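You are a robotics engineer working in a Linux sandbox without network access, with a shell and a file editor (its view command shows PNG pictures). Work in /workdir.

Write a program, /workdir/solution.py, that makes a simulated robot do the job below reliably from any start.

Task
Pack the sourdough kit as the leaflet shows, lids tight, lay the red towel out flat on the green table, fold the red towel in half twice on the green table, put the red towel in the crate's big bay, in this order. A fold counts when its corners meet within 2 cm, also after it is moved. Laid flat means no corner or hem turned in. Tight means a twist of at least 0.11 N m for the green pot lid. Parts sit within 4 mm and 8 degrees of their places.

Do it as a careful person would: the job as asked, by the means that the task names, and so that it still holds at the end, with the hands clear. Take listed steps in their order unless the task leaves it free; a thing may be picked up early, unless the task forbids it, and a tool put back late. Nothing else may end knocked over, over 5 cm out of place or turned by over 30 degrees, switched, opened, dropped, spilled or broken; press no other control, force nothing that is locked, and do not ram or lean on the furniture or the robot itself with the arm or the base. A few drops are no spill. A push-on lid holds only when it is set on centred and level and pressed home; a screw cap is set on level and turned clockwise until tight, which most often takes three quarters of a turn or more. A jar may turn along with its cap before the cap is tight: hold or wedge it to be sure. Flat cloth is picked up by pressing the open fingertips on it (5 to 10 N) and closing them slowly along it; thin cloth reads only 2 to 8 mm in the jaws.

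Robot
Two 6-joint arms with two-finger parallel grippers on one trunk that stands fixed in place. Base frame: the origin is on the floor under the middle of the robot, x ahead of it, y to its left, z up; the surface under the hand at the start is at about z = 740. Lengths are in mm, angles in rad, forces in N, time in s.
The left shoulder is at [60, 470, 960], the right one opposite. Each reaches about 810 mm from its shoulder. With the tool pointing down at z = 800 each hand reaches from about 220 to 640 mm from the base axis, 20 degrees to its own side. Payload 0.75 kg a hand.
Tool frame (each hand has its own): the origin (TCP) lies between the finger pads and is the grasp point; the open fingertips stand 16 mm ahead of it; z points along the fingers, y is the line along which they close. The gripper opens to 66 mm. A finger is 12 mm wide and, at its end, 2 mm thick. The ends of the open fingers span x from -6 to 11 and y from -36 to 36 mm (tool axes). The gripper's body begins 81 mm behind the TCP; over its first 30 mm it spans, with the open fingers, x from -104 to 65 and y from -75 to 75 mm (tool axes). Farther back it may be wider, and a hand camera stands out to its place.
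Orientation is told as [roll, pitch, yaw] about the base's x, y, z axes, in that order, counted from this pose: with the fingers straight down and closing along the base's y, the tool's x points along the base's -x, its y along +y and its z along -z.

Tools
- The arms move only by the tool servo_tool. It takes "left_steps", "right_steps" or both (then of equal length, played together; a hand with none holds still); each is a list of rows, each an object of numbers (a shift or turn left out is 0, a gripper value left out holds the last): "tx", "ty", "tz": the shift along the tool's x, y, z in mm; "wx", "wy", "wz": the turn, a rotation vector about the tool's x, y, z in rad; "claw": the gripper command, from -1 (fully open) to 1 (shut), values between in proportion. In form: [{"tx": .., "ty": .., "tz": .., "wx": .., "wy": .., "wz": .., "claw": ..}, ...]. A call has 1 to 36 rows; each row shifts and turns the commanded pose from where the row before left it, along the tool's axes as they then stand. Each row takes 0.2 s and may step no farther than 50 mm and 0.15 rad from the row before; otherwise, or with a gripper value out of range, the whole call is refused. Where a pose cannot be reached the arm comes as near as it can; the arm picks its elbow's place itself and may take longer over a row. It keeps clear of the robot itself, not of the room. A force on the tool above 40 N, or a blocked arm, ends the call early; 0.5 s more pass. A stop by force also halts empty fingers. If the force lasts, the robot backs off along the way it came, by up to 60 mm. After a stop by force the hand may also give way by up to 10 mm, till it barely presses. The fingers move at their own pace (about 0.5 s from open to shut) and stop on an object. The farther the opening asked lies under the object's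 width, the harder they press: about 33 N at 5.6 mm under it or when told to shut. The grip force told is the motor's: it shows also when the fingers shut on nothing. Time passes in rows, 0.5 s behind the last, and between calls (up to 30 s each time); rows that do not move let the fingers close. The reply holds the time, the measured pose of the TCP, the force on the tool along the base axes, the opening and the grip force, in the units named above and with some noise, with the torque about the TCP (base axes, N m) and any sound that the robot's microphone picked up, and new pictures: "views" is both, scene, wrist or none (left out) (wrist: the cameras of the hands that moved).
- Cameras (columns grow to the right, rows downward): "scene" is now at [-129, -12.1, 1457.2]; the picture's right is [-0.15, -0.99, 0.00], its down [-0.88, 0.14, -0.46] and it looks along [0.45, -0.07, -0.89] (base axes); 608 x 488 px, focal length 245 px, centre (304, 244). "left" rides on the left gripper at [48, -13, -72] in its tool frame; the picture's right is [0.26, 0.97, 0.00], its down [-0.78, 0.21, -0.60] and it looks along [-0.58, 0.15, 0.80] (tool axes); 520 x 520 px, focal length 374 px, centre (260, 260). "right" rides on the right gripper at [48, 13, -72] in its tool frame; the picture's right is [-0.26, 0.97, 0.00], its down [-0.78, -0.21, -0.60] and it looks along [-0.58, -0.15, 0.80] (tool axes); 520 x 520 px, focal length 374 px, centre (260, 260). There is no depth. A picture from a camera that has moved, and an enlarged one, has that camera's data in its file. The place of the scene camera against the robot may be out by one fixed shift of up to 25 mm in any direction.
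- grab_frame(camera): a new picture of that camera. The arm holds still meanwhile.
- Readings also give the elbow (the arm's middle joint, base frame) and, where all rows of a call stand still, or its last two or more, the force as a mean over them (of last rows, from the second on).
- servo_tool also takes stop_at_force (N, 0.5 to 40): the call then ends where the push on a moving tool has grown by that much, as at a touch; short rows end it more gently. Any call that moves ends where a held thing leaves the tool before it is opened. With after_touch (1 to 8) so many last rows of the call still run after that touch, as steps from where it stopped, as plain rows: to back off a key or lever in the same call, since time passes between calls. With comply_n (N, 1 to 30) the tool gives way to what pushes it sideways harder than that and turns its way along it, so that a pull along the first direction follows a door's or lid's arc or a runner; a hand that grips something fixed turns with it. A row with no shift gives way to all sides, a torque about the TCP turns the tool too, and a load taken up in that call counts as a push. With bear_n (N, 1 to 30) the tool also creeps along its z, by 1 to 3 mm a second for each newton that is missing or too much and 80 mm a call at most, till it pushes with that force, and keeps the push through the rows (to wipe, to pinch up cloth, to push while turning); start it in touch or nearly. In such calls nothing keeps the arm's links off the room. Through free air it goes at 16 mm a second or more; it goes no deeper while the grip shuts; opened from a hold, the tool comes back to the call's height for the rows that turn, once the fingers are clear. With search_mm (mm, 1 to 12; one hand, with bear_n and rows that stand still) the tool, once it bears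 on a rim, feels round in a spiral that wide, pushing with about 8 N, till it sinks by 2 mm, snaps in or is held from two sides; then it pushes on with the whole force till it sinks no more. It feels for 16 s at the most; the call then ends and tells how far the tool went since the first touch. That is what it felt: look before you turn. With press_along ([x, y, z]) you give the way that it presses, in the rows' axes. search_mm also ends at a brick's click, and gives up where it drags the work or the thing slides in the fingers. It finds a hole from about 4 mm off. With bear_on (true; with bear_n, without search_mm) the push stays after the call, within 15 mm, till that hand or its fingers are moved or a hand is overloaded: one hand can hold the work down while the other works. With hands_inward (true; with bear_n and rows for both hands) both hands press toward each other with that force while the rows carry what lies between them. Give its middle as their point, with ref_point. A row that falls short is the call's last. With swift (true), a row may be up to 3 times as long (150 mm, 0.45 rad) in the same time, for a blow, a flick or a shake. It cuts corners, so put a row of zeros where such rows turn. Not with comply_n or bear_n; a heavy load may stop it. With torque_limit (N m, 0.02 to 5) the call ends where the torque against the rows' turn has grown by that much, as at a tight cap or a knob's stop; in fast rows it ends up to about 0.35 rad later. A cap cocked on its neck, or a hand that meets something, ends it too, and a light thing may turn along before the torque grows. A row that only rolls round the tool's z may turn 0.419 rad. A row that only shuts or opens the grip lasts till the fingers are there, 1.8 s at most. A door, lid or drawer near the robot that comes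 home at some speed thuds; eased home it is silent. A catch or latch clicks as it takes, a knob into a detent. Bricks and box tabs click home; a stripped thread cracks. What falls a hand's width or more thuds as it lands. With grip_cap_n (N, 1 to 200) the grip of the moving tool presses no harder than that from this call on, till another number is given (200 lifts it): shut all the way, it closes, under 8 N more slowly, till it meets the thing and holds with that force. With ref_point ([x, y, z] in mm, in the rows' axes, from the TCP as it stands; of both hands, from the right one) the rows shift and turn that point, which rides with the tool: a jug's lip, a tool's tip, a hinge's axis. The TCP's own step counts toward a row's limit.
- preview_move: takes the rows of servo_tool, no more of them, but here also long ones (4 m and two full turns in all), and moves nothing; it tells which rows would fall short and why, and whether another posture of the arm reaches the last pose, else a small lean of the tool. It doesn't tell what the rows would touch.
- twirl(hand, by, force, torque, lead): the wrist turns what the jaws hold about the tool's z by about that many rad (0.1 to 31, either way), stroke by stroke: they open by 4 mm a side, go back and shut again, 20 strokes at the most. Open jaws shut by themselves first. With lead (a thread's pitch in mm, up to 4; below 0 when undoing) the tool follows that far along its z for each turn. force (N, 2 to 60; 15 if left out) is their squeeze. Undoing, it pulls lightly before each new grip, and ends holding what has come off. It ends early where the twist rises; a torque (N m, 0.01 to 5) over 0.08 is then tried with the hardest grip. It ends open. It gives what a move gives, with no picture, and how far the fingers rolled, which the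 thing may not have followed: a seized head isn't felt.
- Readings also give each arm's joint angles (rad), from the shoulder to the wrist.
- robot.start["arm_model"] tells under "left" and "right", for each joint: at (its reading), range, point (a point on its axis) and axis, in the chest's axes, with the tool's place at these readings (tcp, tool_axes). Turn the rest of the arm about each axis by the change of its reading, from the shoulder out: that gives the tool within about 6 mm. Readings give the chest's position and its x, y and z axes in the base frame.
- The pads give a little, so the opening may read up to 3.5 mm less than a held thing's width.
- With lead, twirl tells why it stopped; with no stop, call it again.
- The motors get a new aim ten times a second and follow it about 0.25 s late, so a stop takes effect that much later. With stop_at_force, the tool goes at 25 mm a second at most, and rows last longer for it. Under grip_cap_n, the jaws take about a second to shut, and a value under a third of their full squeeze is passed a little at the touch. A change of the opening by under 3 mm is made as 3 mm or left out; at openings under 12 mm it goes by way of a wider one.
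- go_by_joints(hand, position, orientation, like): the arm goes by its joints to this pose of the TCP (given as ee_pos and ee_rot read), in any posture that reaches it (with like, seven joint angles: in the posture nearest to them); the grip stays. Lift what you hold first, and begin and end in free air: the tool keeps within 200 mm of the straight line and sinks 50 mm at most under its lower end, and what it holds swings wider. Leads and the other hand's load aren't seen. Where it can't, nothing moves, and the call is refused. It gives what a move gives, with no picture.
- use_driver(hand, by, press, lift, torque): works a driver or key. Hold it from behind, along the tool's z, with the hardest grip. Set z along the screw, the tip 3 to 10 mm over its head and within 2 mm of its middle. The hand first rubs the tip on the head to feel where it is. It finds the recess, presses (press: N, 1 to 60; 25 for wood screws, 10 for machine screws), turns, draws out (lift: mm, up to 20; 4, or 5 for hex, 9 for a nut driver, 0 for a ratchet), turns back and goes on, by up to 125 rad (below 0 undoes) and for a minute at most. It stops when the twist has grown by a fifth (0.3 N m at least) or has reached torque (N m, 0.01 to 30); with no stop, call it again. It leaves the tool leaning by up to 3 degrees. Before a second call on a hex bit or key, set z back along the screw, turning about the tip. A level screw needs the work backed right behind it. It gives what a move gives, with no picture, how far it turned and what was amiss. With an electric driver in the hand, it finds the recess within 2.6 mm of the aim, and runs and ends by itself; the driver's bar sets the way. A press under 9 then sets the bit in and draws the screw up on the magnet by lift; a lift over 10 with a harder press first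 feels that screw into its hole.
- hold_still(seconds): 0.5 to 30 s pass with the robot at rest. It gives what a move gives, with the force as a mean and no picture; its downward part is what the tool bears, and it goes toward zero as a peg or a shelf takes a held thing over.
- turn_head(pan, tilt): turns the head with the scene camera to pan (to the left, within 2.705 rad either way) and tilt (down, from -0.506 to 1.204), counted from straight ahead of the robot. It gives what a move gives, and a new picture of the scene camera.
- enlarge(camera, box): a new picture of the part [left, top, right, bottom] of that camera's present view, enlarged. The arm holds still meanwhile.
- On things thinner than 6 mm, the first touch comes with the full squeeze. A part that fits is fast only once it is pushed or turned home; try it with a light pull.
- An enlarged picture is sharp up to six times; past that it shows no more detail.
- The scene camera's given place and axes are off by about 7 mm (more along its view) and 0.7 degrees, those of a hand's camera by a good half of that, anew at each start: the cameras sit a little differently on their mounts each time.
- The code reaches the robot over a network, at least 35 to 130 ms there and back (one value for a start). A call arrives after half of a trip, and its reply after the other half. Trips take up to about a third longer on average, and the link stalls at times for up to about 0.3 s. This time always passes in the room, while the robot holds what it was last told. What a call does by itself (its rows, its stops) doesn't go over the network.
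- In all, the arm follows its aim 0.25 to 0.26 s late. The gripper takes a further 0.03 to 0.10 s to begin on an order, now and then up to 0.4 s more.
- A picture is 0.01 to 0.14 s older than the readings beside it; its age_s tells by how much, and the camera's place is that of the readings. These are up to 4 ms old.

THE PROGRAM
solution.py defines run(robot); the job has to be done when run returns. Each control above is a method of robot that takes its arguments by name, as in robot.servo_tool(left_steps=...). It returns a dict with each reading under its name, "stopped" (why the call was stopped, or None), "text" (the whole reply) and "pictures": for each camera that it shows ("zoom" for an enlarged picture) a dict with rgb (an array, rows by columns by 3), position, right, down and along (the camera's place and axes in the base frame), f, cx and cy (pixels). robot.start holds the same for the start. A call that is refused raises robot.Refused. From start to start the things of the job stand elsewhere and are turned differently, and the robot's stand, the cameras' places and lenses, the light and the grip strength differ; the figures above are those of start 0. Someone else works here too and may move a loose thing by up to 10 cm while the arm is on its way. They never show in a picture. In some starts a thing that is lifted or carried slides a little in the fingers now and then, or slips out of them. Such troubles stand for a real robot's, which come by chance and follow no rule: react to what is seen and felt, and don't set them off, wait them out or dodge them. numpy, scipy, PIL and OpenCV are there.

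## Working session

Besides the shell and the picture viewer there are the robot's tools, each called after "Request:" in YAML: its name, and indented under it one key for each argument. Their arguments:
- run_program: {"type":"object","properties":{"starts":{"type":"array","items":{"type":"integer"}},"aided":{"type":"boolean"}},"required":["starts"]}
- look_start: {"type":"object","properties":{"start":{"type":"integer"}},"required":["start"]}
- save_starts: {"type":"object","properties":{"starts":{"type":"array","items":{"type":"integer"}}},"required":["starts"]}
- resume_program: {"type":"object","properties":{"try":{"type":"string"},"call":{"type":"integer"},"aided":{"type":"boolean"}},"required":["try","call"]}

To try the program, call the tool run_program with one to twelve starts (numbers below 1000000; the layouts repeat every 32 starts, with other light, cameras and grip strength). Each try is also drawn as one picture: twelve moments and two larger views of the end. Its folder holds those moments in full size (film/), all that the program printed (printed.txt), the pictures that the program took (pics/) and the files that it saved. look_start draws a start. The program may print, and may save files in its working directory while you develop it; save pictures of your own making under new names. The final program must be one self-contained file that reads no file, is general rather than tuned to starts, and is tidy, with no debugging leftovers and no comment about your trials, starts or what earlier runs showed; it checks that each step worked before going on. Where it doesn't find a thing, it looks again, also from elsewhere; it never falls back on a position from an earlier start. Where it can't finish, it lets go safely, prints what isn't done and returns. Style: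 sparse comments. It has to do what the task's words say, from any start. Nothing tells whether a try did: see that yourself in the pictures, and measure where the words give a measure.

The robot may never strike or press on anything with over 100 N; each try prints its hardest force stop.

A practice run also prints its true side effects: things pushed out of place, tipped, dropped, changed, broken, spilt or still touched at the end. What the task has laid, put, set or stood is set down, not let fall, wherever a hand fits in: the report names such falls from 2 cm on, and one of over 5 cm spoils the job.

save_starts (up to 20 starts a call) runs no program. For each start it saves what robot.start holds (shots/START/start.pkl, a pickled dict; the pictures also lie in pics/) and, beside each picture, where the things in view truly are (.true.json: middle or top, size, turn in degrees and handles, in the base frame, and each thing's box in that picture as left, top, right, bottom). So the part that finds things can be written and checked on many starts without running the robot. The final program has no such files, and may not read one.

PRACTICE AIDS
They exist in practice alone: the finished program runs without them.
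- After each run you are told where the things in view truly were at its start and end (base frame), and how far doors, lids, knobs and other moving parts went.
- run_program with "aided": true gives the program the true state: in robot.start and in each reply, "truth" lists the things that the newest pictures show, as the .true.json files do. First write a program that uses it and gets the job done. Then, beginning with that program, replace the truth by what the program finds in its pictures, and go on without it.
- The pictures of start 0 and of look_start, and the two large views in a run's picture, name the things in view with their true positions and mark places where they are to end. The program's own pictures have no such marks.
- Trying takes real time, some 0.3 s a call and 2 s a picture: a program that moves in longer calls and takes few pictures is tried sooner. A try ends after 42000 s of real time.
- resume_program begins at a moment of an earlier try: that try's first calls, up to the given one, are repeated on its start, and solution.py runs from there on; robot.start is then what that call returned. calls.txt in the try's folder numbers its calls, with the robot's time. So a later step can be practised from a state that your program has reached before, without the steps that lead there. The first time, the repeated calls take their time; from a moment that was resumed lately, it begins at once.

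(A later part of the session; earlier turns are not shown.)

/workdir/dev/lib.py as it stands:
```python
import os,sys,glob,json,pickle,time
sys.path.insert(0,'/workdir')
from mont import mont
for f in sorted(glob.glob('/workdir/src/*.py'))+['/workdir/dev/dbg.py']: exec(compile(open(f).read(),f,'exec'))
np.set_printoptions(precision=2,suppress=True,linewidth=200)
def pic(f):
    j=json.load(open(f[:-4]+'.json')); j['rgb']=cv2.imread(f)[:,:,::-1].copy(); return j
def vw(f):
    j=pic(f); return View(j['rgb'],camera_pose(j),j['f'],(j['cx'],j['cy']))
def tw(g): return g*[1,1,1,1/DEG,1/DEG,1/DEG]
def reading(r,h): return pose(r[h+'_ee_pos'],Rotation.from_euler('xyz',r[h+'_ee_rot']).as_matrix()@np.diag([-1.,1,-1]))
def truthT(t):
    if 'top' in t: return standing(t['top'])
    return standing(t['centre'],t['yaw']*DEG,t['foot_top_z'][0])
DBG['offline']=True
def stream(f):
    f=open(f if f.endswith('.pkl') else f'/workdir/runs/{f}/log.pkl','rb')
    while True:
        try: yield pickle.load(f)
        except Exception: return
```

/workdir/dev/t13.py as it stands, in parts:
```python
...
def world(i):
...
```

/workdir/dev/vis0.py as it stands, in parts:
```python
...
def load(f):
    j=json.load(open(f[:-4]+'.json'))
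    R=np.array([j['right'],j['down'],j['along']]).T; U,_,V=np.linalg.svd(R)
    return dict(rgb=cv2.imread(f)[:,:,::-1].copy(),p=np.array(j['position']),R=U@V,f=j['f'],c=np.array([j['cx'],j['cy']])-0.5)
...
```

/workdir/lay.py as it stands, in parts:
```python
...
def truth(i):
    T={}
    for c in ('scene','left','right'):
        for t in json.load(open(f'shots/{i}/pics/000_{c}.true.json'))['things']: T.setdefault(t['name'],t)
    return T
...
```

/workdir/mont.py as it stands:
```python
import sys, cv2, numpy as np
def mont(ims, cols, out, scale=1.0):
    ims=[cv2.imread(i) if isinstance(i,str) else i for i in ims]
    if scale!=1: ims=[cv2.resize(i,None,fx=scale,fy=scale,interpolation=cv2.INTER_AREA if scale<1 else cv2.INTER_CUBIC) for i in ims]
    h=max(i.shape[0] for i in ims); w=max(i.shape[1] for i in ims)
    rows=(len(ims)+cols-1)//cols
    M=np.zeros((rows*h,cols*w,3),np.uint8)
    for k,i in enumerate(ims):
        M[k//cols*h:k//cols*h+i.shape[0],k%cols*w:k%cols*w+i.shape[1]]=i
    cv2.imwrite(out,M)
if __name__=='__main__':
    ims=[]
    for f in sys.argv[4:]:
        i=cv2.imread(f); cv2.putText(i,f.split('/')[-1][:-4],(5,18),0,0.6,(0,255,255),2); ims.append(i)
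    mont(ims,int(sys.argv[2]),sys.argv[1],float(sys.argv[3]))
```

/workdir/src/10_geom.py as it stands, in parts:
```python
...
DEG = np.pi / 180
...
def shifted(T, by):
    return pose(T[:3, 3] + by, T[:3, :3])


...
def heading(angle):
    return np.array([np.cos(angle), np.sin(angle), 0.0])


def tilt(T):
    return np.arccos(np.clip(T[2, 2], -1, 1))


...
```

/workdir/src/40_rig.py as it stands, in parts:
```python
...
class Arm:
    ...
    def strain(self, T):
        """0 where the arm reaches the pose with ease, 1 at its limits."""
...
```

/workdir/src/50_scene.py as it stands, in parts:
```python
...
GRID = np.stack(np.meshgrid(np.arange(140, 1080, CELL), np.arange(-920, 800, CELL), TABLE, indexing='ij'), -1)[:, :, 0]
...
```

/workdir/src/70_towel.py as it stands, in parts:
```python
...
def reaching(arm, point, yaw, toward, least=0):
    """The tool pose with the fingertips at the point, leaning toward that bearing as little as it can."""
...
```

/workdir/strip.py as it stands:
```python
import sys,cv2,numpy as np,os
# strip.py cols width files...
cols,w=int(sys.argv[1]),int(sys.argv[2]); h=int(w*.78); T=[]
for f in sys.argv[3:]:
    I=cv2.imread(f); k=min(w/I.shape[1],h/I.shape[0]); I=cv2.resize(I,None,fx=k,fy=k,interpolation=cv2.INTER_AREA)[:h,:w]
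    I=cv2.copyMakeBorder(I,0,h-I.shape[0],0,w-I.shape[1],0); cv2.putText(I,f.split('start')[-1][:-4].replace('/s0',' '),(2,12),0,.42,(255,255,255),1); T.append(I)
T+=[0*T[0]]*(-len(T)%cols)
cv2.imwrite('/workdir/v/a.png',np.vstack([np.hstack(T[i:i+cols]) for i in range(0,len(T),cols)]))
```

```bash
cd /workdir; grep -v "look\|CLOTH" runs/020_start4/out.txt | cut -c1-150; python3 strip.py 7 270 $(ls runs/020_start4/s*.jpg | grep -v look)
```

```text
7 197s down [-0.6 -1.   0.2] [-1.9, -4.3, 9.1] [0.05, -0.08, -0.06] roll -0.27
16 203s RESULT 28 0 38 9 6 1.9 1.9
27 221s down [-0.3  1.2  0.5] [-3.7, -6.3, 5.4] [-0.1, 0.0, -0.02] roll -0.03
30 224s RESULT 28 0 38 4 6 1.9 1.9
41 243s down [-0.4 -0.9  0.1] [0.2, -2.8, 15.6] [-0.14, 0.06, 0.06] roll -0.06
44 246s RESULT 28 0 38 16 6 1.9 1.9
55 265s down [-1.1 -0.1  0.2] [-3.3, -5.2, 11.3] [-0.16, 0.05, -0.02] roll -0.03
58 270s RESULT 28 0 38 9 16 2.1 1.9
69 288s down [-2.1 -1.9 -0.1] [-0.3, -1.6, 11.1] [-0.08, 0.08, 0.02] roll -0.14
72 292s RESULT 38 0 38 9 6 0.0 0.0
83 310s down [-0.8 -0.2  0.3] [0.9, -0.3, 10.8] [-0.29, -0.02, 0.0] roll -0.09
92 316s RESULT 38 0 52 9 6 2.4 2.4
103 333s down [-1.8 -0.8 -0.1] [-2.6, -5.0, 10.7] [-0.07, -0.09, -0.07] roll 0.16
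112 339s RESULT 28 90 38 9 6 2.2 2.2
123 360s down [-2.8 -2.2 -0. ] [-3.5, -4.4, 12.1] [0.19, -0.25, 0.06] roll 0.19
126 364s RESULT 30 90 52 9 6 2.1 1.9
```

View /workdir/v/a.png

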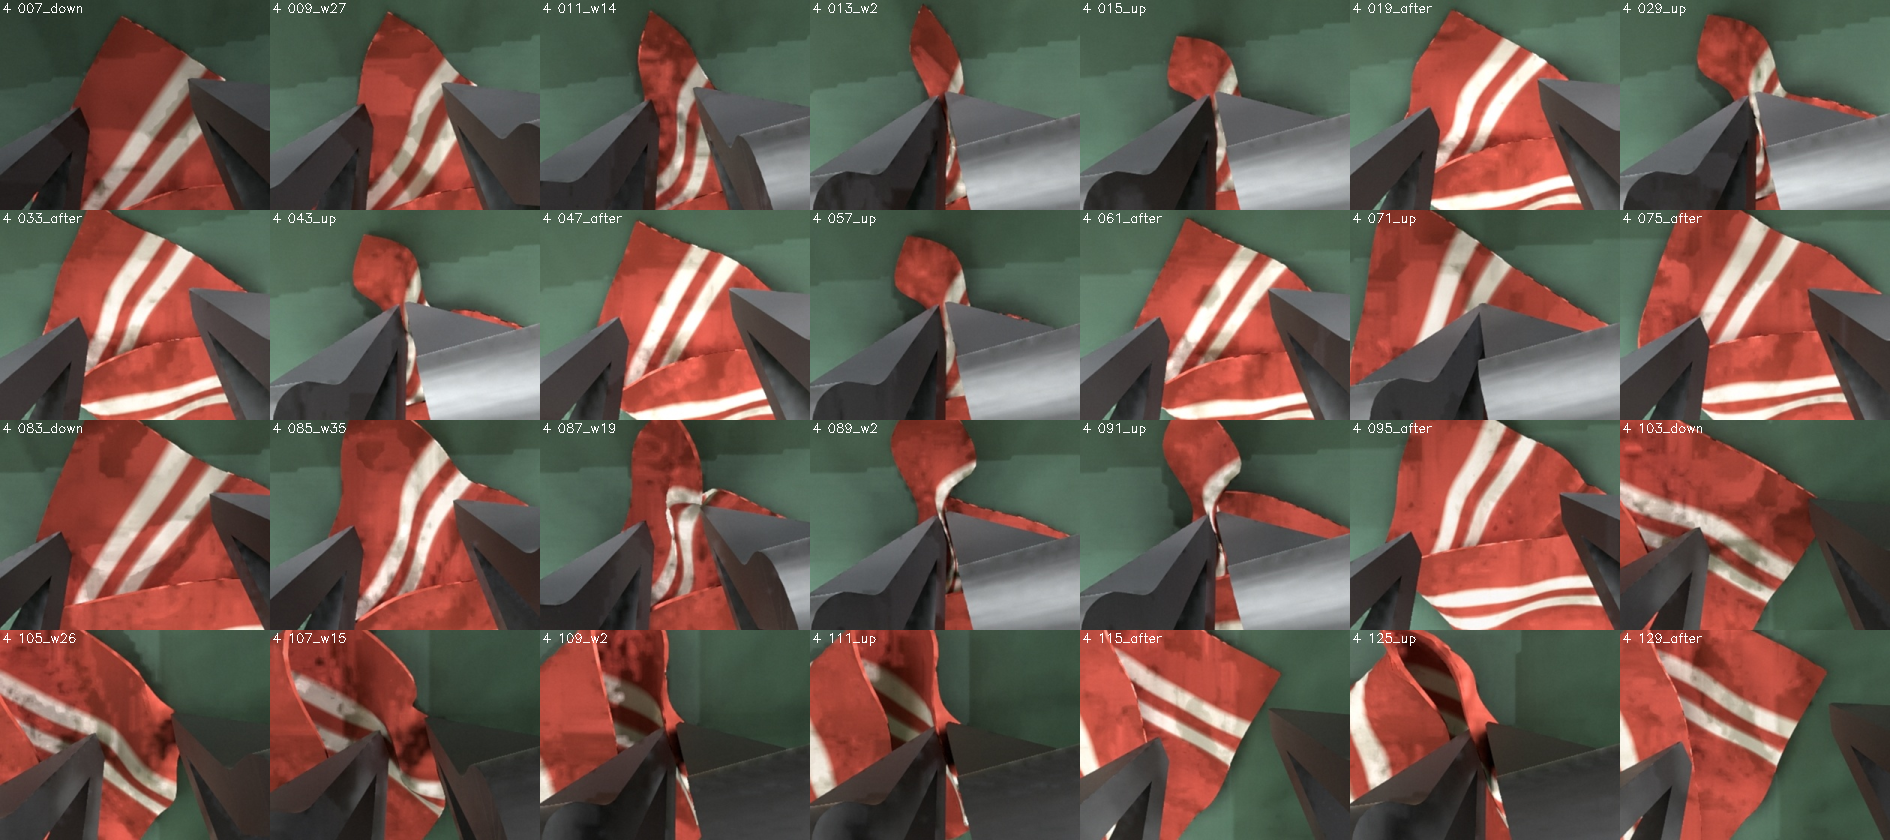

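```bash
cd /workdir && cat lay.py | head -12; cat > /tmp/a.py <<'E'
exec(open('/workdir/dev/lib.py').read())
import lay
for i in range(32):
    T=lay.truth(i); l=T.get('sourdough kit leaflet'); t=T.get('green table',{}).get('top'); c=T.get('sourdough kit crate'); r=T.get('scraper rest') or T.get('small bowl scraper')
    o=''
    for f in glob.glob(f'runs/01[59]_start{i}/ck_*clear.pkl')[:1]:
        st=pickle.load(open(f,'rb')); P=GRID[st['leaflet']>0]; o='foot %.0f y %.0f..%.0f eye %s'%(P[:,0].min(),P[P[:,0]<P[:,0].min()+70,1].min(),P[P[:,0]<P[:,0].min()+70,1].max(),np.int32(st['head'][0][:3,3]))
    print(i,t and np.int32(t[:2]),'leaf',l and (np.int32(l['centre'][:2]).tolist(),int(l['yaw'])),'crate',c and (np.int32(c['centre'][:2]).tolist(),int(c['yaw'])),'rest',r and np.int32(r['centre'][:2]),o)
print(l or lay.truth(1)['sourdough kit leaflet'])
E
python3 /tmp/a.py
```

```text
import json,numpy as np,pickle
def truth(i):
    T={}
    for c in ('scene','left','right'):
        for t in json.load(open(f'shots/{i}/pics/000_{c}.true.json'))['things']: T.setdefault(t['name'],t)
    return T
if __name__=='__main__':
  for i in range(32):
    T=truth(i)
    c=T['sourdough kit crate']; w=T['red towel']; l=T.get('sourdough kit leaflet',{})
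    a=np.radians(c['yaw']); ey=np.array([-np.sin(a),np.cos(a)])
    hole=np.array(c['centre'][:2])-140*ey
0 [600 -70] leaf None crate ([567, -420], -146) rest [411 307] foot 684 y 32..480 eye [-106    0 1455]
1 [550  80] leaf ([765, 449], -89) crate ([490, -236], -83) rest [391 368] foot 676 y 368..676 eye [-106    0 1478]
2 [600 -20] leaf None crate ([601, -340], -119) rest [533 440] foot 684 y 56..504 eye [-107    0 1476]
3 [ 600 -120] leaf None crate ([553, -454], -15) rest [324 230] 
4 [550  30] leaf None crate ([527, -310], -172) rest [417 414] foot 668 y 184..612 eye [-107    0 1466]
5 [ 550 -170] leaf ([736, 170], -82) crate ([478, -492], -89) rest [353 211] foot 608 y -44..400 eye [-106    0 1481]
6 [ 600 -120] leaf None crate ([605, -438], -94) rest [394 300] 
7 [550 -70] leaf None crate ([543, -442], 74) rest [456 287] 
8 [550 -70] leaf None crate ([599, -342], 177) rest [402 276] foot 684 y 32..480 eye [-106    0 1472]
9 [ 600 -120] leaf None crate ([528, -401], 94) rest [410 321] 
10 [600  80] leaf None crate ([568, -272], 57) rest [305 435] foot 732 y 232..660 eye [-106    0 1469]
11 [650  30] leaf ([789, 355], -103) crate ([723, -288], -143) rest [498 305] foot 640 y 156..500 eye [-106    0 1466]
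12 [ 600 -120] leaf None crate ([555, -440], -128) rest [551 275] 
13 [ 550 -170] leaf None crate ([489, -499], -168) rest [282 192] 
14 [600  30] leaf None crate ([533, -249], 106) rest [498 427] 
15 [ 600 -220] leaf None crate ([576, -568], 106) rest [455 130] foot 724 y -128..316 eye [-107    0 1470]
16 [650  30] leaf None crate ([492, -316], 167) rest [368 425] 
17 [600 -20] leaf None crate ([538, -290], -88) rest [474 306] 
18 [600 -20] leaf None crate ([505, -374], 69) rest [485 344] 
19 [600  80] leaf None crate ([523, -243], -8) rest [409 494] 
20 [600 -70] leaf None crate ([578, -406], 146) rest [429 330] 
21 [ 600 -120] leaf None crate ([516, -483], 97) rest [315 175] 
22 [ 550 -170] leaf None crate ([525, -515], 180) rest [353 123] foot 668 y -44..400 eye [-107    0 1478]
23 [600 -20] leaf None crate ([525, -359], -53) rest [478 302] 
24 [600  80] leaf None crate ([583, -329], -77) rest [409 360] 
25 [600  30] leaf None crate ([510, -326], 10) rest [444 366] foot 704 y 168..608 eye [-107    0 1470]
26 [550  30] leaf ([786, 374], -91) crate ([566, -245], -86) rest [405 389] 
27 None leaf None crate ([485, -457], 26) rest [453 281] 
28 [600 -20] leaf None crate ([545, -294], -95) rest [411 329] 
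29 [550  30] leaf None crate ([492, -303], -151) rest [349 444] 
30 [600 -20] leaf None crate ([599, -340], -115) rest [368 295] 
31 [ 550 -170] leaf None crate ([455, -521], 167) rest [365 225] 
{'name': 'sourdough kit leaflet', 'centre': [765.0, 449.0, 873.0], 'size': [420.0, 193.0, 265.0], 'yaw': -89.0, 'tilt': 0, 'foot_top_z': [740.0, 1005.0], 'box': [148, 70, 276, 167]}
```

```bash
cd /workdir && cat > /tmp/a.py <<'E'
exec(open('/workdir/dev/t13.py').read().split("if __name__")[0])
rig,s,p=world(22); L=rig.left
for off in (0,20,35,50):
  o=[]
  for D in range(580,780,20):
    P=L.shoulder*(1,1,0)+D*heading(-1)+742*Z; T=reaching(L,P,-1+off*DEG,-1+off*DEG); o.append('%d:%d/%.2f/%.2f'%(D,round(180-tilt(T)/DEG),L.strain(T),L.strain(shifted(T,45*Z))))
  print(off,*o)
E
python3 /tmp/a.py; grep -B4 -m1 "cannot be reached" runs/019_start22/out.txt | cut -c1-200; grep -m3 "dump" runs/019_start22/out.txt
```

```text
0 580:0/0.54/0.57 600:6/0.47/0.51 620:12/0.41/0.45 640:18/0.37/0.39 660:24/0.35/0.35 680:27/0.59/0.59 700:36/0.39/0.35 720:42/0.48/0.41 740:48/0.61/0.52 760:54/0.81/0.70
20 580:0/0.53/0.57 600:6/0.50/0.54 620:12/0.48/0.51 640:18/0.48/0.50 660:24/0.49/0.50 680:30/0.54/0.52 700:39/0.42/0.37 720:45/0.57/0.49 740:57/0.54/0.39 760:75/0.74/0.48
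35 580:0/0.52/0.56 600:6/0.56/0.60 620:15/0.40/0.42 640:21/0.48/0.49 660:27/0.59/0.58 680:36/0.56/0.52 700:48/0.51/0.41 720:66/0.58/0.37 740:72/1.03/0.80 760:72/1.51/1.28
50 580:0/0.50/0.54 600:9/0.47/0.51 620:18/0.49/0.51 640:27/0.55/0.55 660:39/0.59/0.54 680:63/0.65/0.47 700:66/1.13/0.93 720:66/1.60/1.41 740:66/2.08/1.89 760:66/2.55/2.37
110 221s   moved True [('right', array([ 2.3,  2.4, -3.2]), 1.7, 51, [1.6, 0.8, -1.1])]
111 226s   moved True [('right', array([-3.6, -3. ,  4.5]), 1.7, 30, [-8.8, -5.0, -2.7])]
113 226s   look area 0.540 [([802, -156], 115), ([322, -85], 79), ([802, -228], 96)]
113 226s   CLOTH  [[550, -104, 741], [386, -152, 741], [528, -135, 750], [614, -155, 973]] 0.27 984.0 {}
113 226s TROUBLE the towel cannot be reached
```

```bash
cd /workdir && ls && wc -l src/*.py dev/*.py && ls runs | tail -30
```

```text
build.py
camerr.py
ck.py
dev
lay.py
mont.py
pics
runs
shots
solution.py
src
start0
strip.py
v
    94 src/10_geom.py
   371 src/20_view.py
    40 src/30_kin.py
   253 src/40_rig.py
   248 src/50_scene.py
    66 src/55_plan.py
   419 src/60_kit.py
   290 src/70_towel.py
    29 dev/an1.py
    40 dev/base0.py
    15 dev/col0.py
    11 dev/crate0.py
    68 dev/crate1.py
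    83 dev/dbg.py
    17 dev/fin0.py
    17 dev/geo0.py
    14 dev/h1.py
    20 dev/h2.py
    33 dev/h3.py
    32 dev/kin0.py
    20 dev/lib.py
    63 dev/mock.py
    18 dev/plan_pic.py
    35 dev/replay.py
     1 dev/state.py
    21 dev/t1.py
    21 dev/t10.py
     5 dev/t11.py
    41 dev/t12.py
    38 dev/t13.py
    15 dev/t14.py
    13 dev/t15.py
     7 dev/t16.py
    11 dev/t17.py
     7 dev/t18.py
     7 dev/t19.py
    40 dev/t2.py
    28 dev/t3.py
    35 dev/t4.py
    10 dev/t5.py
    20 dev/t6.py
    13 dev/t7.py
     9 dev/t8.py
    18 dev/t9.py
    21 dev/tl.py
    21 dev/vis0.py
     7 dev/x1.py
    25 dev/x2.py
    45 dev/x3.py
    26 dev/x4.py
    40 dev/x5.py
    23 dev/x6.py
  2864 total
013_start6
014.py
014_start0
014_start10
014_start11
014_start15
014_start22
014_start25
014_start3
014_start8
015.py
015_start0
015_start10
015_start11
015_start15
015_start22
015_start25
015_start8
016_start22
017_start22
018_start22
019_start0
019_start1
019_start10
019_start2
019_start22
019_start4
019_start5
019_start8
020_start4
```

```bash
cd /workdir && cat src/10_geom.py src/20_view.py src/30_kin.py
```

```text
"""Packs the sourdough kit, lays out and folds the red towel and puts it in the crate's bay."""
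import collections
import contextlib
import itertools

import cv2
import numpy as np
from scipy import ndimage
from scipy.spatial import cKDTree
from scipy.spatial.transform import Rotation

TABLE = 740.0
DEG = np.pi / 180
X, Y, Z = np.eye(3)
norm = np.linalg.norm


class Trouble(Exception):
    """A step did not work."""


# ---------------------------------------------------------------- geometry

def first(option):
    return option[0]


def spin(vector):
    return cv2.Rodrigues(np.asarray(vector, float))[0]


def pose(p=(0, 0, 0), R=np.eye(3)):
    T = np.eye(4)
    T[:3, :3], T[:3, 3] = R, p
    return T


def standing(xy, yaw=0.0, z=TABLE):
    return pose([xy[0], xy[1], z], spin(yaw * Z))


def inverse(T):
    return pose(-T[:3, :3].T @ T[:3, 3], T[:3, :3].T)


def carry(T, points):
    return np.asarray(points, float) @ T[:3, :3].T + T[:3, 3]


def shifted(T, by):
    return pose(T[:3, 3] + by, T[:3, :3])


def nudged(T, twist):
    return pose(T[:3, 3] + twist[:3], spin(twist[3:]) @ T[:3, :3])


def gap(A, B):
    return np.r_[B[:3, 3] - A[:3, 3], Rotation.from_matrix(B[:3, :3] @ A[:3, :3].T).as_rotvec()]


def unit(v):
    v = np.asarray(v, float)
    return v / (norm(v, axis=-1, keepdims=True) + 1e-12)


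def wrap(angle):
    return (angle + np.pi) % (2 * np.pi) - np.pi


def bearing(v):
    return np.arctan2(v[1], v[0])


def heading(angle):
    return np.array([np.cos(angle), np.sin(angle), 0.0])


def tilt(T):
    return np.arccos(np.clip(T[2, 2], -1, 1))


def upright(T, p):
    return standing(p, bearing(T[:3, 0]), p[2])


def spread(*sigmas):
    """Covariance of a twist from three deviations in mm and three in degrees."""
    return np.diag((np.array(sigmas, float) * [1, 1, 1, DEG, DEG, DEG] + 1e-5) ** 2)


def downward(yaw, lean=0.0):
    """Tool axes with the fingers pointing down, leaning toward the bearing yaw."""
    return spin(yaw * Z) @ spin((np.pi - lean) * Y)
# ---------------------------------------------------------------- pictures

# Each tint is a stretch in the plane of log(R/G) and log(B/G), with a tolerance.
TINTS = {
    'table': ((-.22, -.13), (-.29, -.19), .10),
    'green': ((-.60, -.28), (-1.2, -.48), .19),
    'yellow': ((.17, -.72), (.32, -1.9), .20),
    'blue': ((-.36, .24), (-.8, .55), .20),
    'purple': ((.22, .22), (.65, .65), .16),
    'red': ((.66, -.13), (1.7, -.3), .24),
    'wood': ((.12, -.24), (.30, -.60), .11),
    'grey': ((.01, -.07), (-.01, .06), .10),
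}


class View:
    """A picture and the pose T of its camera."""

    def __init__(self, rgb, T, f, centre):
        self.T, self.f, self.centre = T, f, np.asarray(centre) - 0.5
        self.rgb = cv2.GaussianBlur(np.asarray(rgb, np.float32), (0, 0), 0.8)
        self.size = np.array(self.rgb.shape[1::-1])
        self.clear = np.ones(self.rgb.shape[:2], np.float32)
        logs = np.log(self.rgb + 6)
        self.chroma = logs[..., ::2] - logs[..., 1:2]
        usual = np.float32([-.255, -.155])
        table = self.chroma[::4, ::4].reshape(-1, 2)
        table = table[norm(table - usual, axis=1) < .16]
        if len(table) > 200:
            self.chroma -= np.median(table, 0) - usual
        self.maps = {}

    @property
    def eye(self):
        return self.T[:3, 3]

    def tint(self, name):
        if name not in self.maps:
            if name == 'white':
                self.maps[name] = self.tint('grey') * np.clip(self.rgb[..., 1] / 40 - 2, 0, 1)
            else:
                a, b, tolerance = map(np.float32, TINTS[name])
                along = np.clip((self.chroma - a) @ (b - a) / ((b - a) @ (b - a)), 0, 1)
                off = norm(self.chroma - a - along[..., None] * (b - a), axis=2)
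                self.maps[name] = np.clip(2 - 1.5 * off / tolerance, 0, 1)
        return self.maps[name]

    def project(self, points):
        d = (np.asarray(points) - self.eye) @ self.T[:3, :3]
        return d[..., :2] / np.maximum(d[..., 2:], 1) * self.f + self.centre

    def onto(self, pixels, z):
        d = (np.asarray(pixels) - self.centre) / self.f @ self.T[:3, :2].T + self.T[:3, 2]
        return self.eye + d * (z - self.eye[2]) / d[..., 2:]

    def sees(self, points):
        return sample(self.clear, self.project(points)) > 0.99


def sample(image, pixels):
    grid = np.asarray(pixels, np.float32)
    if not grid.size:
        return np.zeros(grid.shape[:-1] + image.shape[2:])
    values = cv2.remap(image, grid.reshape(-1, grid.shape[-2], 2), None, cv2.INTER_LINEAR)
    return values.reshape(grid.shape[:-1] + image.shape[2:])


def camera_pose(picture):
    axes = np.array([picture['right'], picture['down'], picture['along']], float).T
    return pose(picture['position'], Rotation.from_matrix(axes).as_matrix())


def blobs(mask, least):
    """The connected patches of a mask, largest first."""
    count, labels, stats, _ = cv2.connectedComponentsWithStats(np.uint8(mask))
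    order = sorted(range(1, count), key=lambda k: -stats[k, 4])
    return [labels == k for k in order if stats[k, 4] >= least]


# ---------------------------------------------------------------- shapes

def drum(radius, low, high):
    return np.array([-radius, -radius, low]), np.array([radius, radius, high]), True


def block(low, high):
    return np.array(low, float), np.array(high, float), False


def line(a, b, out, step):
    """Edge samples: each a point, the edge's direction and the way out of the coloured side."""
    a, b = np.array(a, float), np.array(b, float)
    count = int(np.clip(norm(b - a) / step, 1, 120))
    points = a + (np.arange(count)[:, None] + 0.5) / count * (b - a)
    return np.stack(np.broadcast_arrays(points, unit(b - a), out), 1)


def ring(centre, radius, step, outward=1.0, rise=0.0):
    angles = np.linspace(0, 2 * np.pi, int(2 * np.pi * radius / step) + 6, endpoint=False)
    radial = np.c_[np.cos(angles), np.sin(angles), 0 * angles]
    return np.stack([centre + radius * radial, np.cross(Z, radial), outward * radial + rise * Z], 1)


def drum_outline(low, high, eye, step):
    radius, edges = high[0], []
    for z, side in ((low[2], -1), (high[2], 1)):
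        rim = ring(z * Z, radius, step, 0.7, 0.7 * side)
        wall_shows = rim[:, 0, :2] @ eye[:2] > radius ** 2
        edges.append(rim[wall_shows != (side * (eye[2] - z) > 0)])
    if norm(eye[:2]) > radius:
        for side in (-1, 1):
            out = heading(bearing(eye) + side * np.arccos(radius / norm(eye[:2])))
            edges.append(line(radius * out + low[2] * Z, radius * out + high[2] * Z, out, step))
    return edges


def block_outline(low, high, eye, step):
    faces = [(k, side, bound[k]) for k in range(3) for side, bound in ((-1, low), (1, high))]
    edges = []
    for i, si, ci in faces:
        for j, sj, cj in faces:
            if i != j and si * (eye[i] - ci) > 0 >= sj * (eye[j] - cj):
                a, b, out = low.copy(), high.copy(), np.zeros(3)
                a[[i, j]] = b[[i, j]] = ci, cj
                out[[i, j]] = 0.7 * si, 0.7 * sj
                edges.append(line(a, b, out, step))
    return edges


class Thing:
    """A rigid thing made of drums and blocks; T is the pose of the middle of its foot."""

    def __init__(self, name, tint, solids, rims=(), seat=None):
        self.name, self.tint, self.solids, self.rims, self.seat = name, tint, solids, rims, seat
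        self.is_round = solids[0][2]
        self.radius = max(high[0] for _, high, _ in solids)
        self.width = 2 * max(high[1] for _, high, _ in solids)
        self.height = max([high[2] for _, high, _ in solids] + [centre[2] for centre, _ in rims])
        self.T = None

    @property
    def foot(self):
        return self.T[:3, 3]

    @property
    def middle(self):
        return carry(self.T, self.height / 2 * Z)

    @property
    def top(self):
        return max(carry(self.T, corners)[:, 2].max() for corners in self.corners())

    def corners(self):
        """For each solid, points that span it, in the thing's own frame."""
        for low, high, is_round in self.solids:
            plan = (ring(0 * Z, high[0], 12)[:, 0, :2] if is_round else
                    [(x, y) for x in np.linspace(low[0], high[0], 5) for y in (low[1], high[1])])
            yield np.array([[x, y, z] for x, y in plan for z in (low[2], high[2])])

    def cast(self, eye, points):
        """Where the rays from the eye first meet the thing; 1 is at the points."""
        back = inverse(self.T)
        o = carry(back, eye)
        d = carry(back, points) - o + 1e-9
        nearest = np.full(len(d), np.inf)
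        for low, high, is_round in self.solids:
            a, b = (low - o) / d, (high - o) / d
            near, far = np.minimum(a, b).max(1), np.maximum(a, b).min(1)
            if is_round:
                A, B = (d[:, :2] ** 2).sum(1), d[:, :2] @ o[:2]
                root = np.sqrt(np.maximum(B * B - A * (o[:2] @ o[:2] - high[0] ** 2), 0))
                near, far = np.maximum(near, (-B - root) / A), np.minimum(far, (root - B) / A)
            nearest = np.where((0 < near) & (near < far), np.minimum(nearest, near), nearest)
        return nearest

    def contour(self, eye, step):
        return np.vstack([edge for low, high, is_round in self.solids
                          for edge in (drum_outline if is_round else block_outline)(low, high, eye, step)])

    def markings(self, step):
        return [ring(np.array(centre, float), radius, step, -1.0) for centre, radius in self.rims]

    def outline(self, view):
        step = 4 * norm(view.eye - self.middle) / view.f
        contour = self.contour(carry(inverse(self.T), view.eye), step)
        edges = np.vstack([contour] + self.markings(step)) @ self.T[:3, :3].T
        edges[:, 0] += self.foot
        meets = self.cast(view.eye, edges[:, 0] + 0.8 * edges[:, 2])
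        return edges[np.where(np.arange(len(edges)) < len(contour), np.isinf(meets), meets > 0.999)]


class Crate(Thing):
    DECK, FLOOR = 23.0, 5.0
    HOLES = ((-78, -161, 27.3), (0, -161, 24.85), (78, -161, 22.4), (78, -95, 19.9), (-82, -95, 20.4))
    SLOT = np.array([0, -93.0, 0])
    BAY = np.array([0, 62.0, FLOOR])

    def __init__(self):
        solids = [block((-126, -195, 0), (126, -65, self.DECK)), block((-126, 190, 0), (126, 195, 36)),
                  block((-126, -65, 0), (-121, 195, 36)), block((121, -65, 0), (126, 195, 36))]
        super().__init__('crate', 'wood', solids, [((x, y, self.DECK), r) for x, y, r in self.HOLES])

    def contour(self, eye, step):
        edges = super().contour(eye, step)
        inside = (np.abs(edges[:, 0, :2]) < (125, 194)).all(1)
        edges[inside, 0, 2] = np.maximum(edges[inside, 0, 2], self.FLOOR)
        return edges

    def markings(self, step):
        slot = self.SLOT + self.DECK * Z
        sides = [line(slot + side * across - along, slot + side * across + along, -side * unit(across), step)
                 for across, along in ((3.05 * Y, 40 * X), (41.3 * X, 2 * Y)) for side in (-1, 1)]
        return super().markings(step) + sides


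class Table(Thing):
    def __init__(self):
        super().__init__('table', 'table', [block((-350, -600, -25), (350, 600, 0))])

    def contour(self, eye, step):
        edges = super().contour(eye, step)
        return edges[edges[:, 0, 2] > -0.1]


class Fingers(Thing):
    """The two wedges of a gripper, in its tool frame."""

    def __init__(self, opening):
        super().__init__('fingers', 'grey', [drum(1, 0, 1)])
        self.opening, self.T = opening, pose()

    def hulls(self, view, length):
        for side in (-1, 1):
            corners = np.array([[x, side * (self.opening / 2 + y), 15.7 - d] for d in (0, length)
                                for x in (8.4 + .196 * d, -1.6 - .353 * d) for y in (.095 * d, 1.65 + .445 * d)])
            yield corners[cv2.convexHull(np.float32(view.project(corners)), returnPoints=False)[:, 0]]

    def outline(self, view):
        edges = np.vstack([line(a, b, unit(np.cross(b - a, a - view.eye)), 0.8)
                           for hull in self.hulls(view, 30) for a, b in zip(hull, np.roll(hull, -1, 0))])
        return edges[edges[:, 0, 2] > -6]

    def mask(self, view):
        for hull in self.hulls(view, 75):
            corners = np.int32(view.project(hull))
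            cv2.fillConvexPoly(view.clear, corners, 0.0)
            cv2.polylines(view.clear, [corners], True, 0.0, 5)


# ---------------------------------------------------------------- fitting shapes to pictures

def trace(view, thing, others=()):
    """The thing's visible edge points, their pixels and their outward normals in the picture."""
    edges = thing.outline(view)
    edges = edges[view.sees(edges[:, 0])]
    for other in others:
        if other is not thing:
            behind = np.inf if other.tint == thing.tint else 1.0
            edges = edges[(other.cast(view.eye, edges[:, 0] + 1.5 * edges[:, 2] + 1.5 * Z) >= behind)
                          & (other.cast(view.eye, edges[:, 0] - edges[:, 2] + 1.5 * Z) >= 1.0)]
    pixels = view.project(edges[:, 0])
    normals = unit(view.project(edges[:, 0] + edges[:, 1]) - pixels)[:, ::-1] * (1, -1)
    outward = ((view.project(edges[:, 0] + edges[:, 2]) - pixels) * normals).sum(1)
    return edges[:, 0], pixels, normals * np.sign(outward)[:, None]


def probe(view, tint, pixels, normals, reach, any_edge=False):
    """How far out along each normal the picture's edge lies, and how distinct it is (0 to 1)."""
    steps = np.arange(-reach - 3.5, reach + 3.6, 0.5)
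    grid = pixels[:, None] + steps[:, None] * normals[:, None]
    beside = normals[:, None, ::-1] * (1.2, -1.2)
    rgb = (sample(view.rgb, grid + beside) + sample(view.rgb, grid - beside)) / 2
    member, clear = sample(view.tint(tint), grid), sample(view.clear, grid) > 0.99
    change = (rgb[:, 4:-8] - rgb[:, 8:-4]) / (rgb.mean((1, 2), keepdims=True) + 20)
    contrast = norm(change, axis=2)
    fitting = np.maximum(member[:, :-12] - member[:, 12:], 0)
    if tint in ('wood', 'white'):
        fitting = np.maximum(fitting, member[:, :-12] * np.minimum(change[..., 0] * 8, 1))
    if any_edge:
        fitting = np.maximum(fitting, np.minimum(5 * contrast, 0.7))
    fitting *= clear[:, :-12] & clear[:, 12:]
    before, middle, after = contrast[:, :-2], contrast[:, 1:-1], contrast[:, 2:]
    fitting = fitting[:, 1:-1] * (middle >= np.maximum(before, after))
    offsets = steps[7:-7] + (after - before) / np.maximum(8 * middle - 4 * before - 4 * after, 1e-3)
    best = np.arange(len(pixels)), (middle * fitting * np.exp(-0.5 * (steps[7:-7] / reach) ** 2)).argmax(1)
    return np.clip(offsets[best], -reach, reach), fitting[best]


def match(view, traces, reach, width=3):
    """The shift of the traced outlines, within reach pixels, that best agrees with the tints."""
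    span = np.arange(-(reach // width), reach // width + 1) * width
    shifts = np.stack(np.meshgrid(span, span), -1).reshape(-1, 1, 2)
    score, count = np.zeros(len(shifts)), 8
    for tint, (_, pixels, normals) in traces:
        if len(pixels):
            some = slice(None, None, 1 + len(pixels) // 120)
            at, out = pixels[some] + shifts, width * normals[some]
            inside, outside = sample(view.tint(tint), at - out), sample(view.tint(tint), at + out)
            if tint == 'wood':
                darker = sample(view.rgb, at + out)[..., 0] / (sample(view.rgb, at - out)[..., 0] + 1)
                outside = outside * np.clip(5 * darker - 3.7, 0, 1)
            score += (inside * (1 - outside) * sample(view.clear, at + out)).sum(1)
            count += at.shape[1]
    best = score.argmax()
    return score[best] / count, shifts[best, 0]


def slide(view, thing, poses, shifts):
    """Leaves the thing at the pose and shift whose outline lies best on the picture's edges."""
    soft = cv2.GaussianBlur(np.log(view.rgb + 15), (0, 0), 2.5)
    slopes = [cv2.Sobel(soft, cv2.CV_32F, 1 - k, k) * view.clear[..., None] for k in (0, 1)]
    options = []
    for thing.T in poses:
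        points, _, normals = (values[::3] for values in trace(view, thing))
        if len(points) > 8:
            pixels = view.project(points + shifts[:, None])
            across = norm(sum(sample(slopes[k], pixels) * normals[:, k, None] for k in (0, 1)), axis=2)
            scores = np.tanh(across / 0.5).mean(1) - 0.003 * norm(shifts, axis=1)
            options.append((scores.max(), shifted(thing.T, shifts[scores.argmax()])))
    thing.T = max(options, key=first, default=(0, thing.T))[1]


def aim(view, things, others, reach, rolls=(0,)):
    """Turns the camera so that the outlines of the things roughly cover them."""
    start, options = view.T, []
    for roll in rolls:
        view.T = start @ pose(R=spin(roll * DEG * Z))
        score, shift = match(view, [(thing.tint, trace(view, thing, others)) for thing in things], reach, 4)
        options.append((score, view.T @ pose(R=spin(np.array([shift[1], -shift[0], 0]) * 0.85 / view.f))))
    view.T = max(options, key=first)[1]


def align(view, loose, others=(), camera=spread(0, 0, 0, 0, 0, 0), reaches=(6, 4, 2.5, 2), start=None, any_edge=False):
    """Moves the camera and the loose things ({thing: covariance}) till their edges meet the picture's.

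    Returns the share of each thing's outline that was found, and the camera's new covariance."""
    bodies = [view] + list(loose)
    origins = [view.T if start is None else start] + [thing.T for thing in loose]
    prior = np.zeros((6 * len(bodies),) * 2)
    for k, covariance in enumerate([camera] + list(loose.values())):
        prior[6 * k:6 * k + 6, 6 * k:6 * k + 6] = np.linalg.inv(covariance)
    found, normal = dict.fromkeys(loose, 0.0), prior
    for reach in reaches:
        slopes, offsets, strengths = [], [], []
        for k, thing in enumerate(loose, 1):
            points, pixels, normals = trace(view, thing, others)
            if len(points) < 4:
                continue
            offset, strength = probe(view, thing.tint, pixels, normals, reach, any_edge)
            found[thing] = ((strength > 0.3) & (np.abs(offset) < 1.5)).sum() / (len(points) + 8)
            depth = (points - view.eye) @ view.T[:3, 2]
            pull = np.c_[view.f * normals, -((pixels - view.centre) * normals).sum(1)] / depth[:, None]
            pull = pull @ view.T[:3, :3].T
            slope = np.zeros((len(points), len(prior)))
            slope[:, :6] = -np.c_[pull, np.cross(points - view.eye, pull)]
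            slope[:, 6 * k:6 * k + 6] = np.c_[pull, np.cross(points - thing.foot, pull)]
            slopes.append(slope)
            offsets.append(offset)
            strengths.append(strength * (strength > 0.2))
        if not slopes:
            break
        slope, offset, strength = np.vstack(slopes), np.concatenate(offsets), np.concatenate(strengths)
        gone = np.concatenate([gap(origin, body.T) for origin, body in zip(origins, bodies)])
        step = np.zeros(len(prior))
        for scale in (1, 0.5, 0.35, 0.3):
            weight = strength / (1 + ((offset - slope @ step) / (scale * reach)) ** 2) ** 2
            normal = slope.T @ (weight[:, None] * slope) + prior
            step = np.linalg.solve(normal, slope.T @ (weight * offset) - prior @ gone)
        for body, twist in zip(bodies, step.reshape(-1, 6)):
            body.T = nudged(body.T, twist)
    return found, np.linalg.inv(normal)[:6, :6]
# ---------------------------------------------------------------- arm geometry

UPPER = np.array([59.4, 0, 300.0])
LINKS = (0 * Z, UPPER, 300 * Z, 0 * Z, 199.7 * Z, 0 * Z)
AXES = (Z, Y, Y, Z, Y, Z)
REACH = 602.0


def forward(shoulder, q):
    """The tool pose and its Jacobian."""
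    p, R, joints = shoulder, np.eye(3), []
    for axis, link, angle in zip(AXES, LINKS, q):
        joints.append((p, R @ axis))
        R = R @ spin(axis * angle)
        p = p + R @ link
    return pose(p, R), np.array([np.r_[np.cross(axis, p - at), axis] for at, axis in joints]).T


def wrist(T):
    return carry(T, -LINKS[4])


def backward(shoulder, T):
    w = wrist(T) - shoulder
    a, b = norm(UPPER), norm(LINKS[2])
    d = min(norm(w), a + b - 0.01)
    rise = np.arccos((a * a + d * d - b * b) / (2 * a * d))
    bend = np.arccos((d * d - a * a - b * b) / (2 * a * b))
    crook = np.arctan2(UPPER[0], UPPER[2])
    q = [bearing(w), np.arctan2(norm(w[:2]), w[2]) - rise - crook, bend + crook]
    R = (spin(q[0] * Z) @ spin((q[1] + q[2]) * Y)).T @ T[:3, :3]
    return np.array(q + [bearing(R[:, 2]), np.arccos(np.clip(R[2, 2], -1, 1)), np.arctan2(R[2, 1], -R[2, 0])])


def weight_moments(q):
    """Roughly what each joint bears of the arm's weight, in N m."""
    T, J = forward(0 * Z, q)
    hand = J[2] + np.cross(J[3:].T, -110 * T[:3, 2])[:, 2]
    upper, fore = (spin(q[1] * Y) @ UPPER)[0], 300 * np.sin(q[1] + q[2])
    return (-7 * hand + [0, 12 * upper + 4 * fore, 4 * fore, 0, 0, 0]) / 1000
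```

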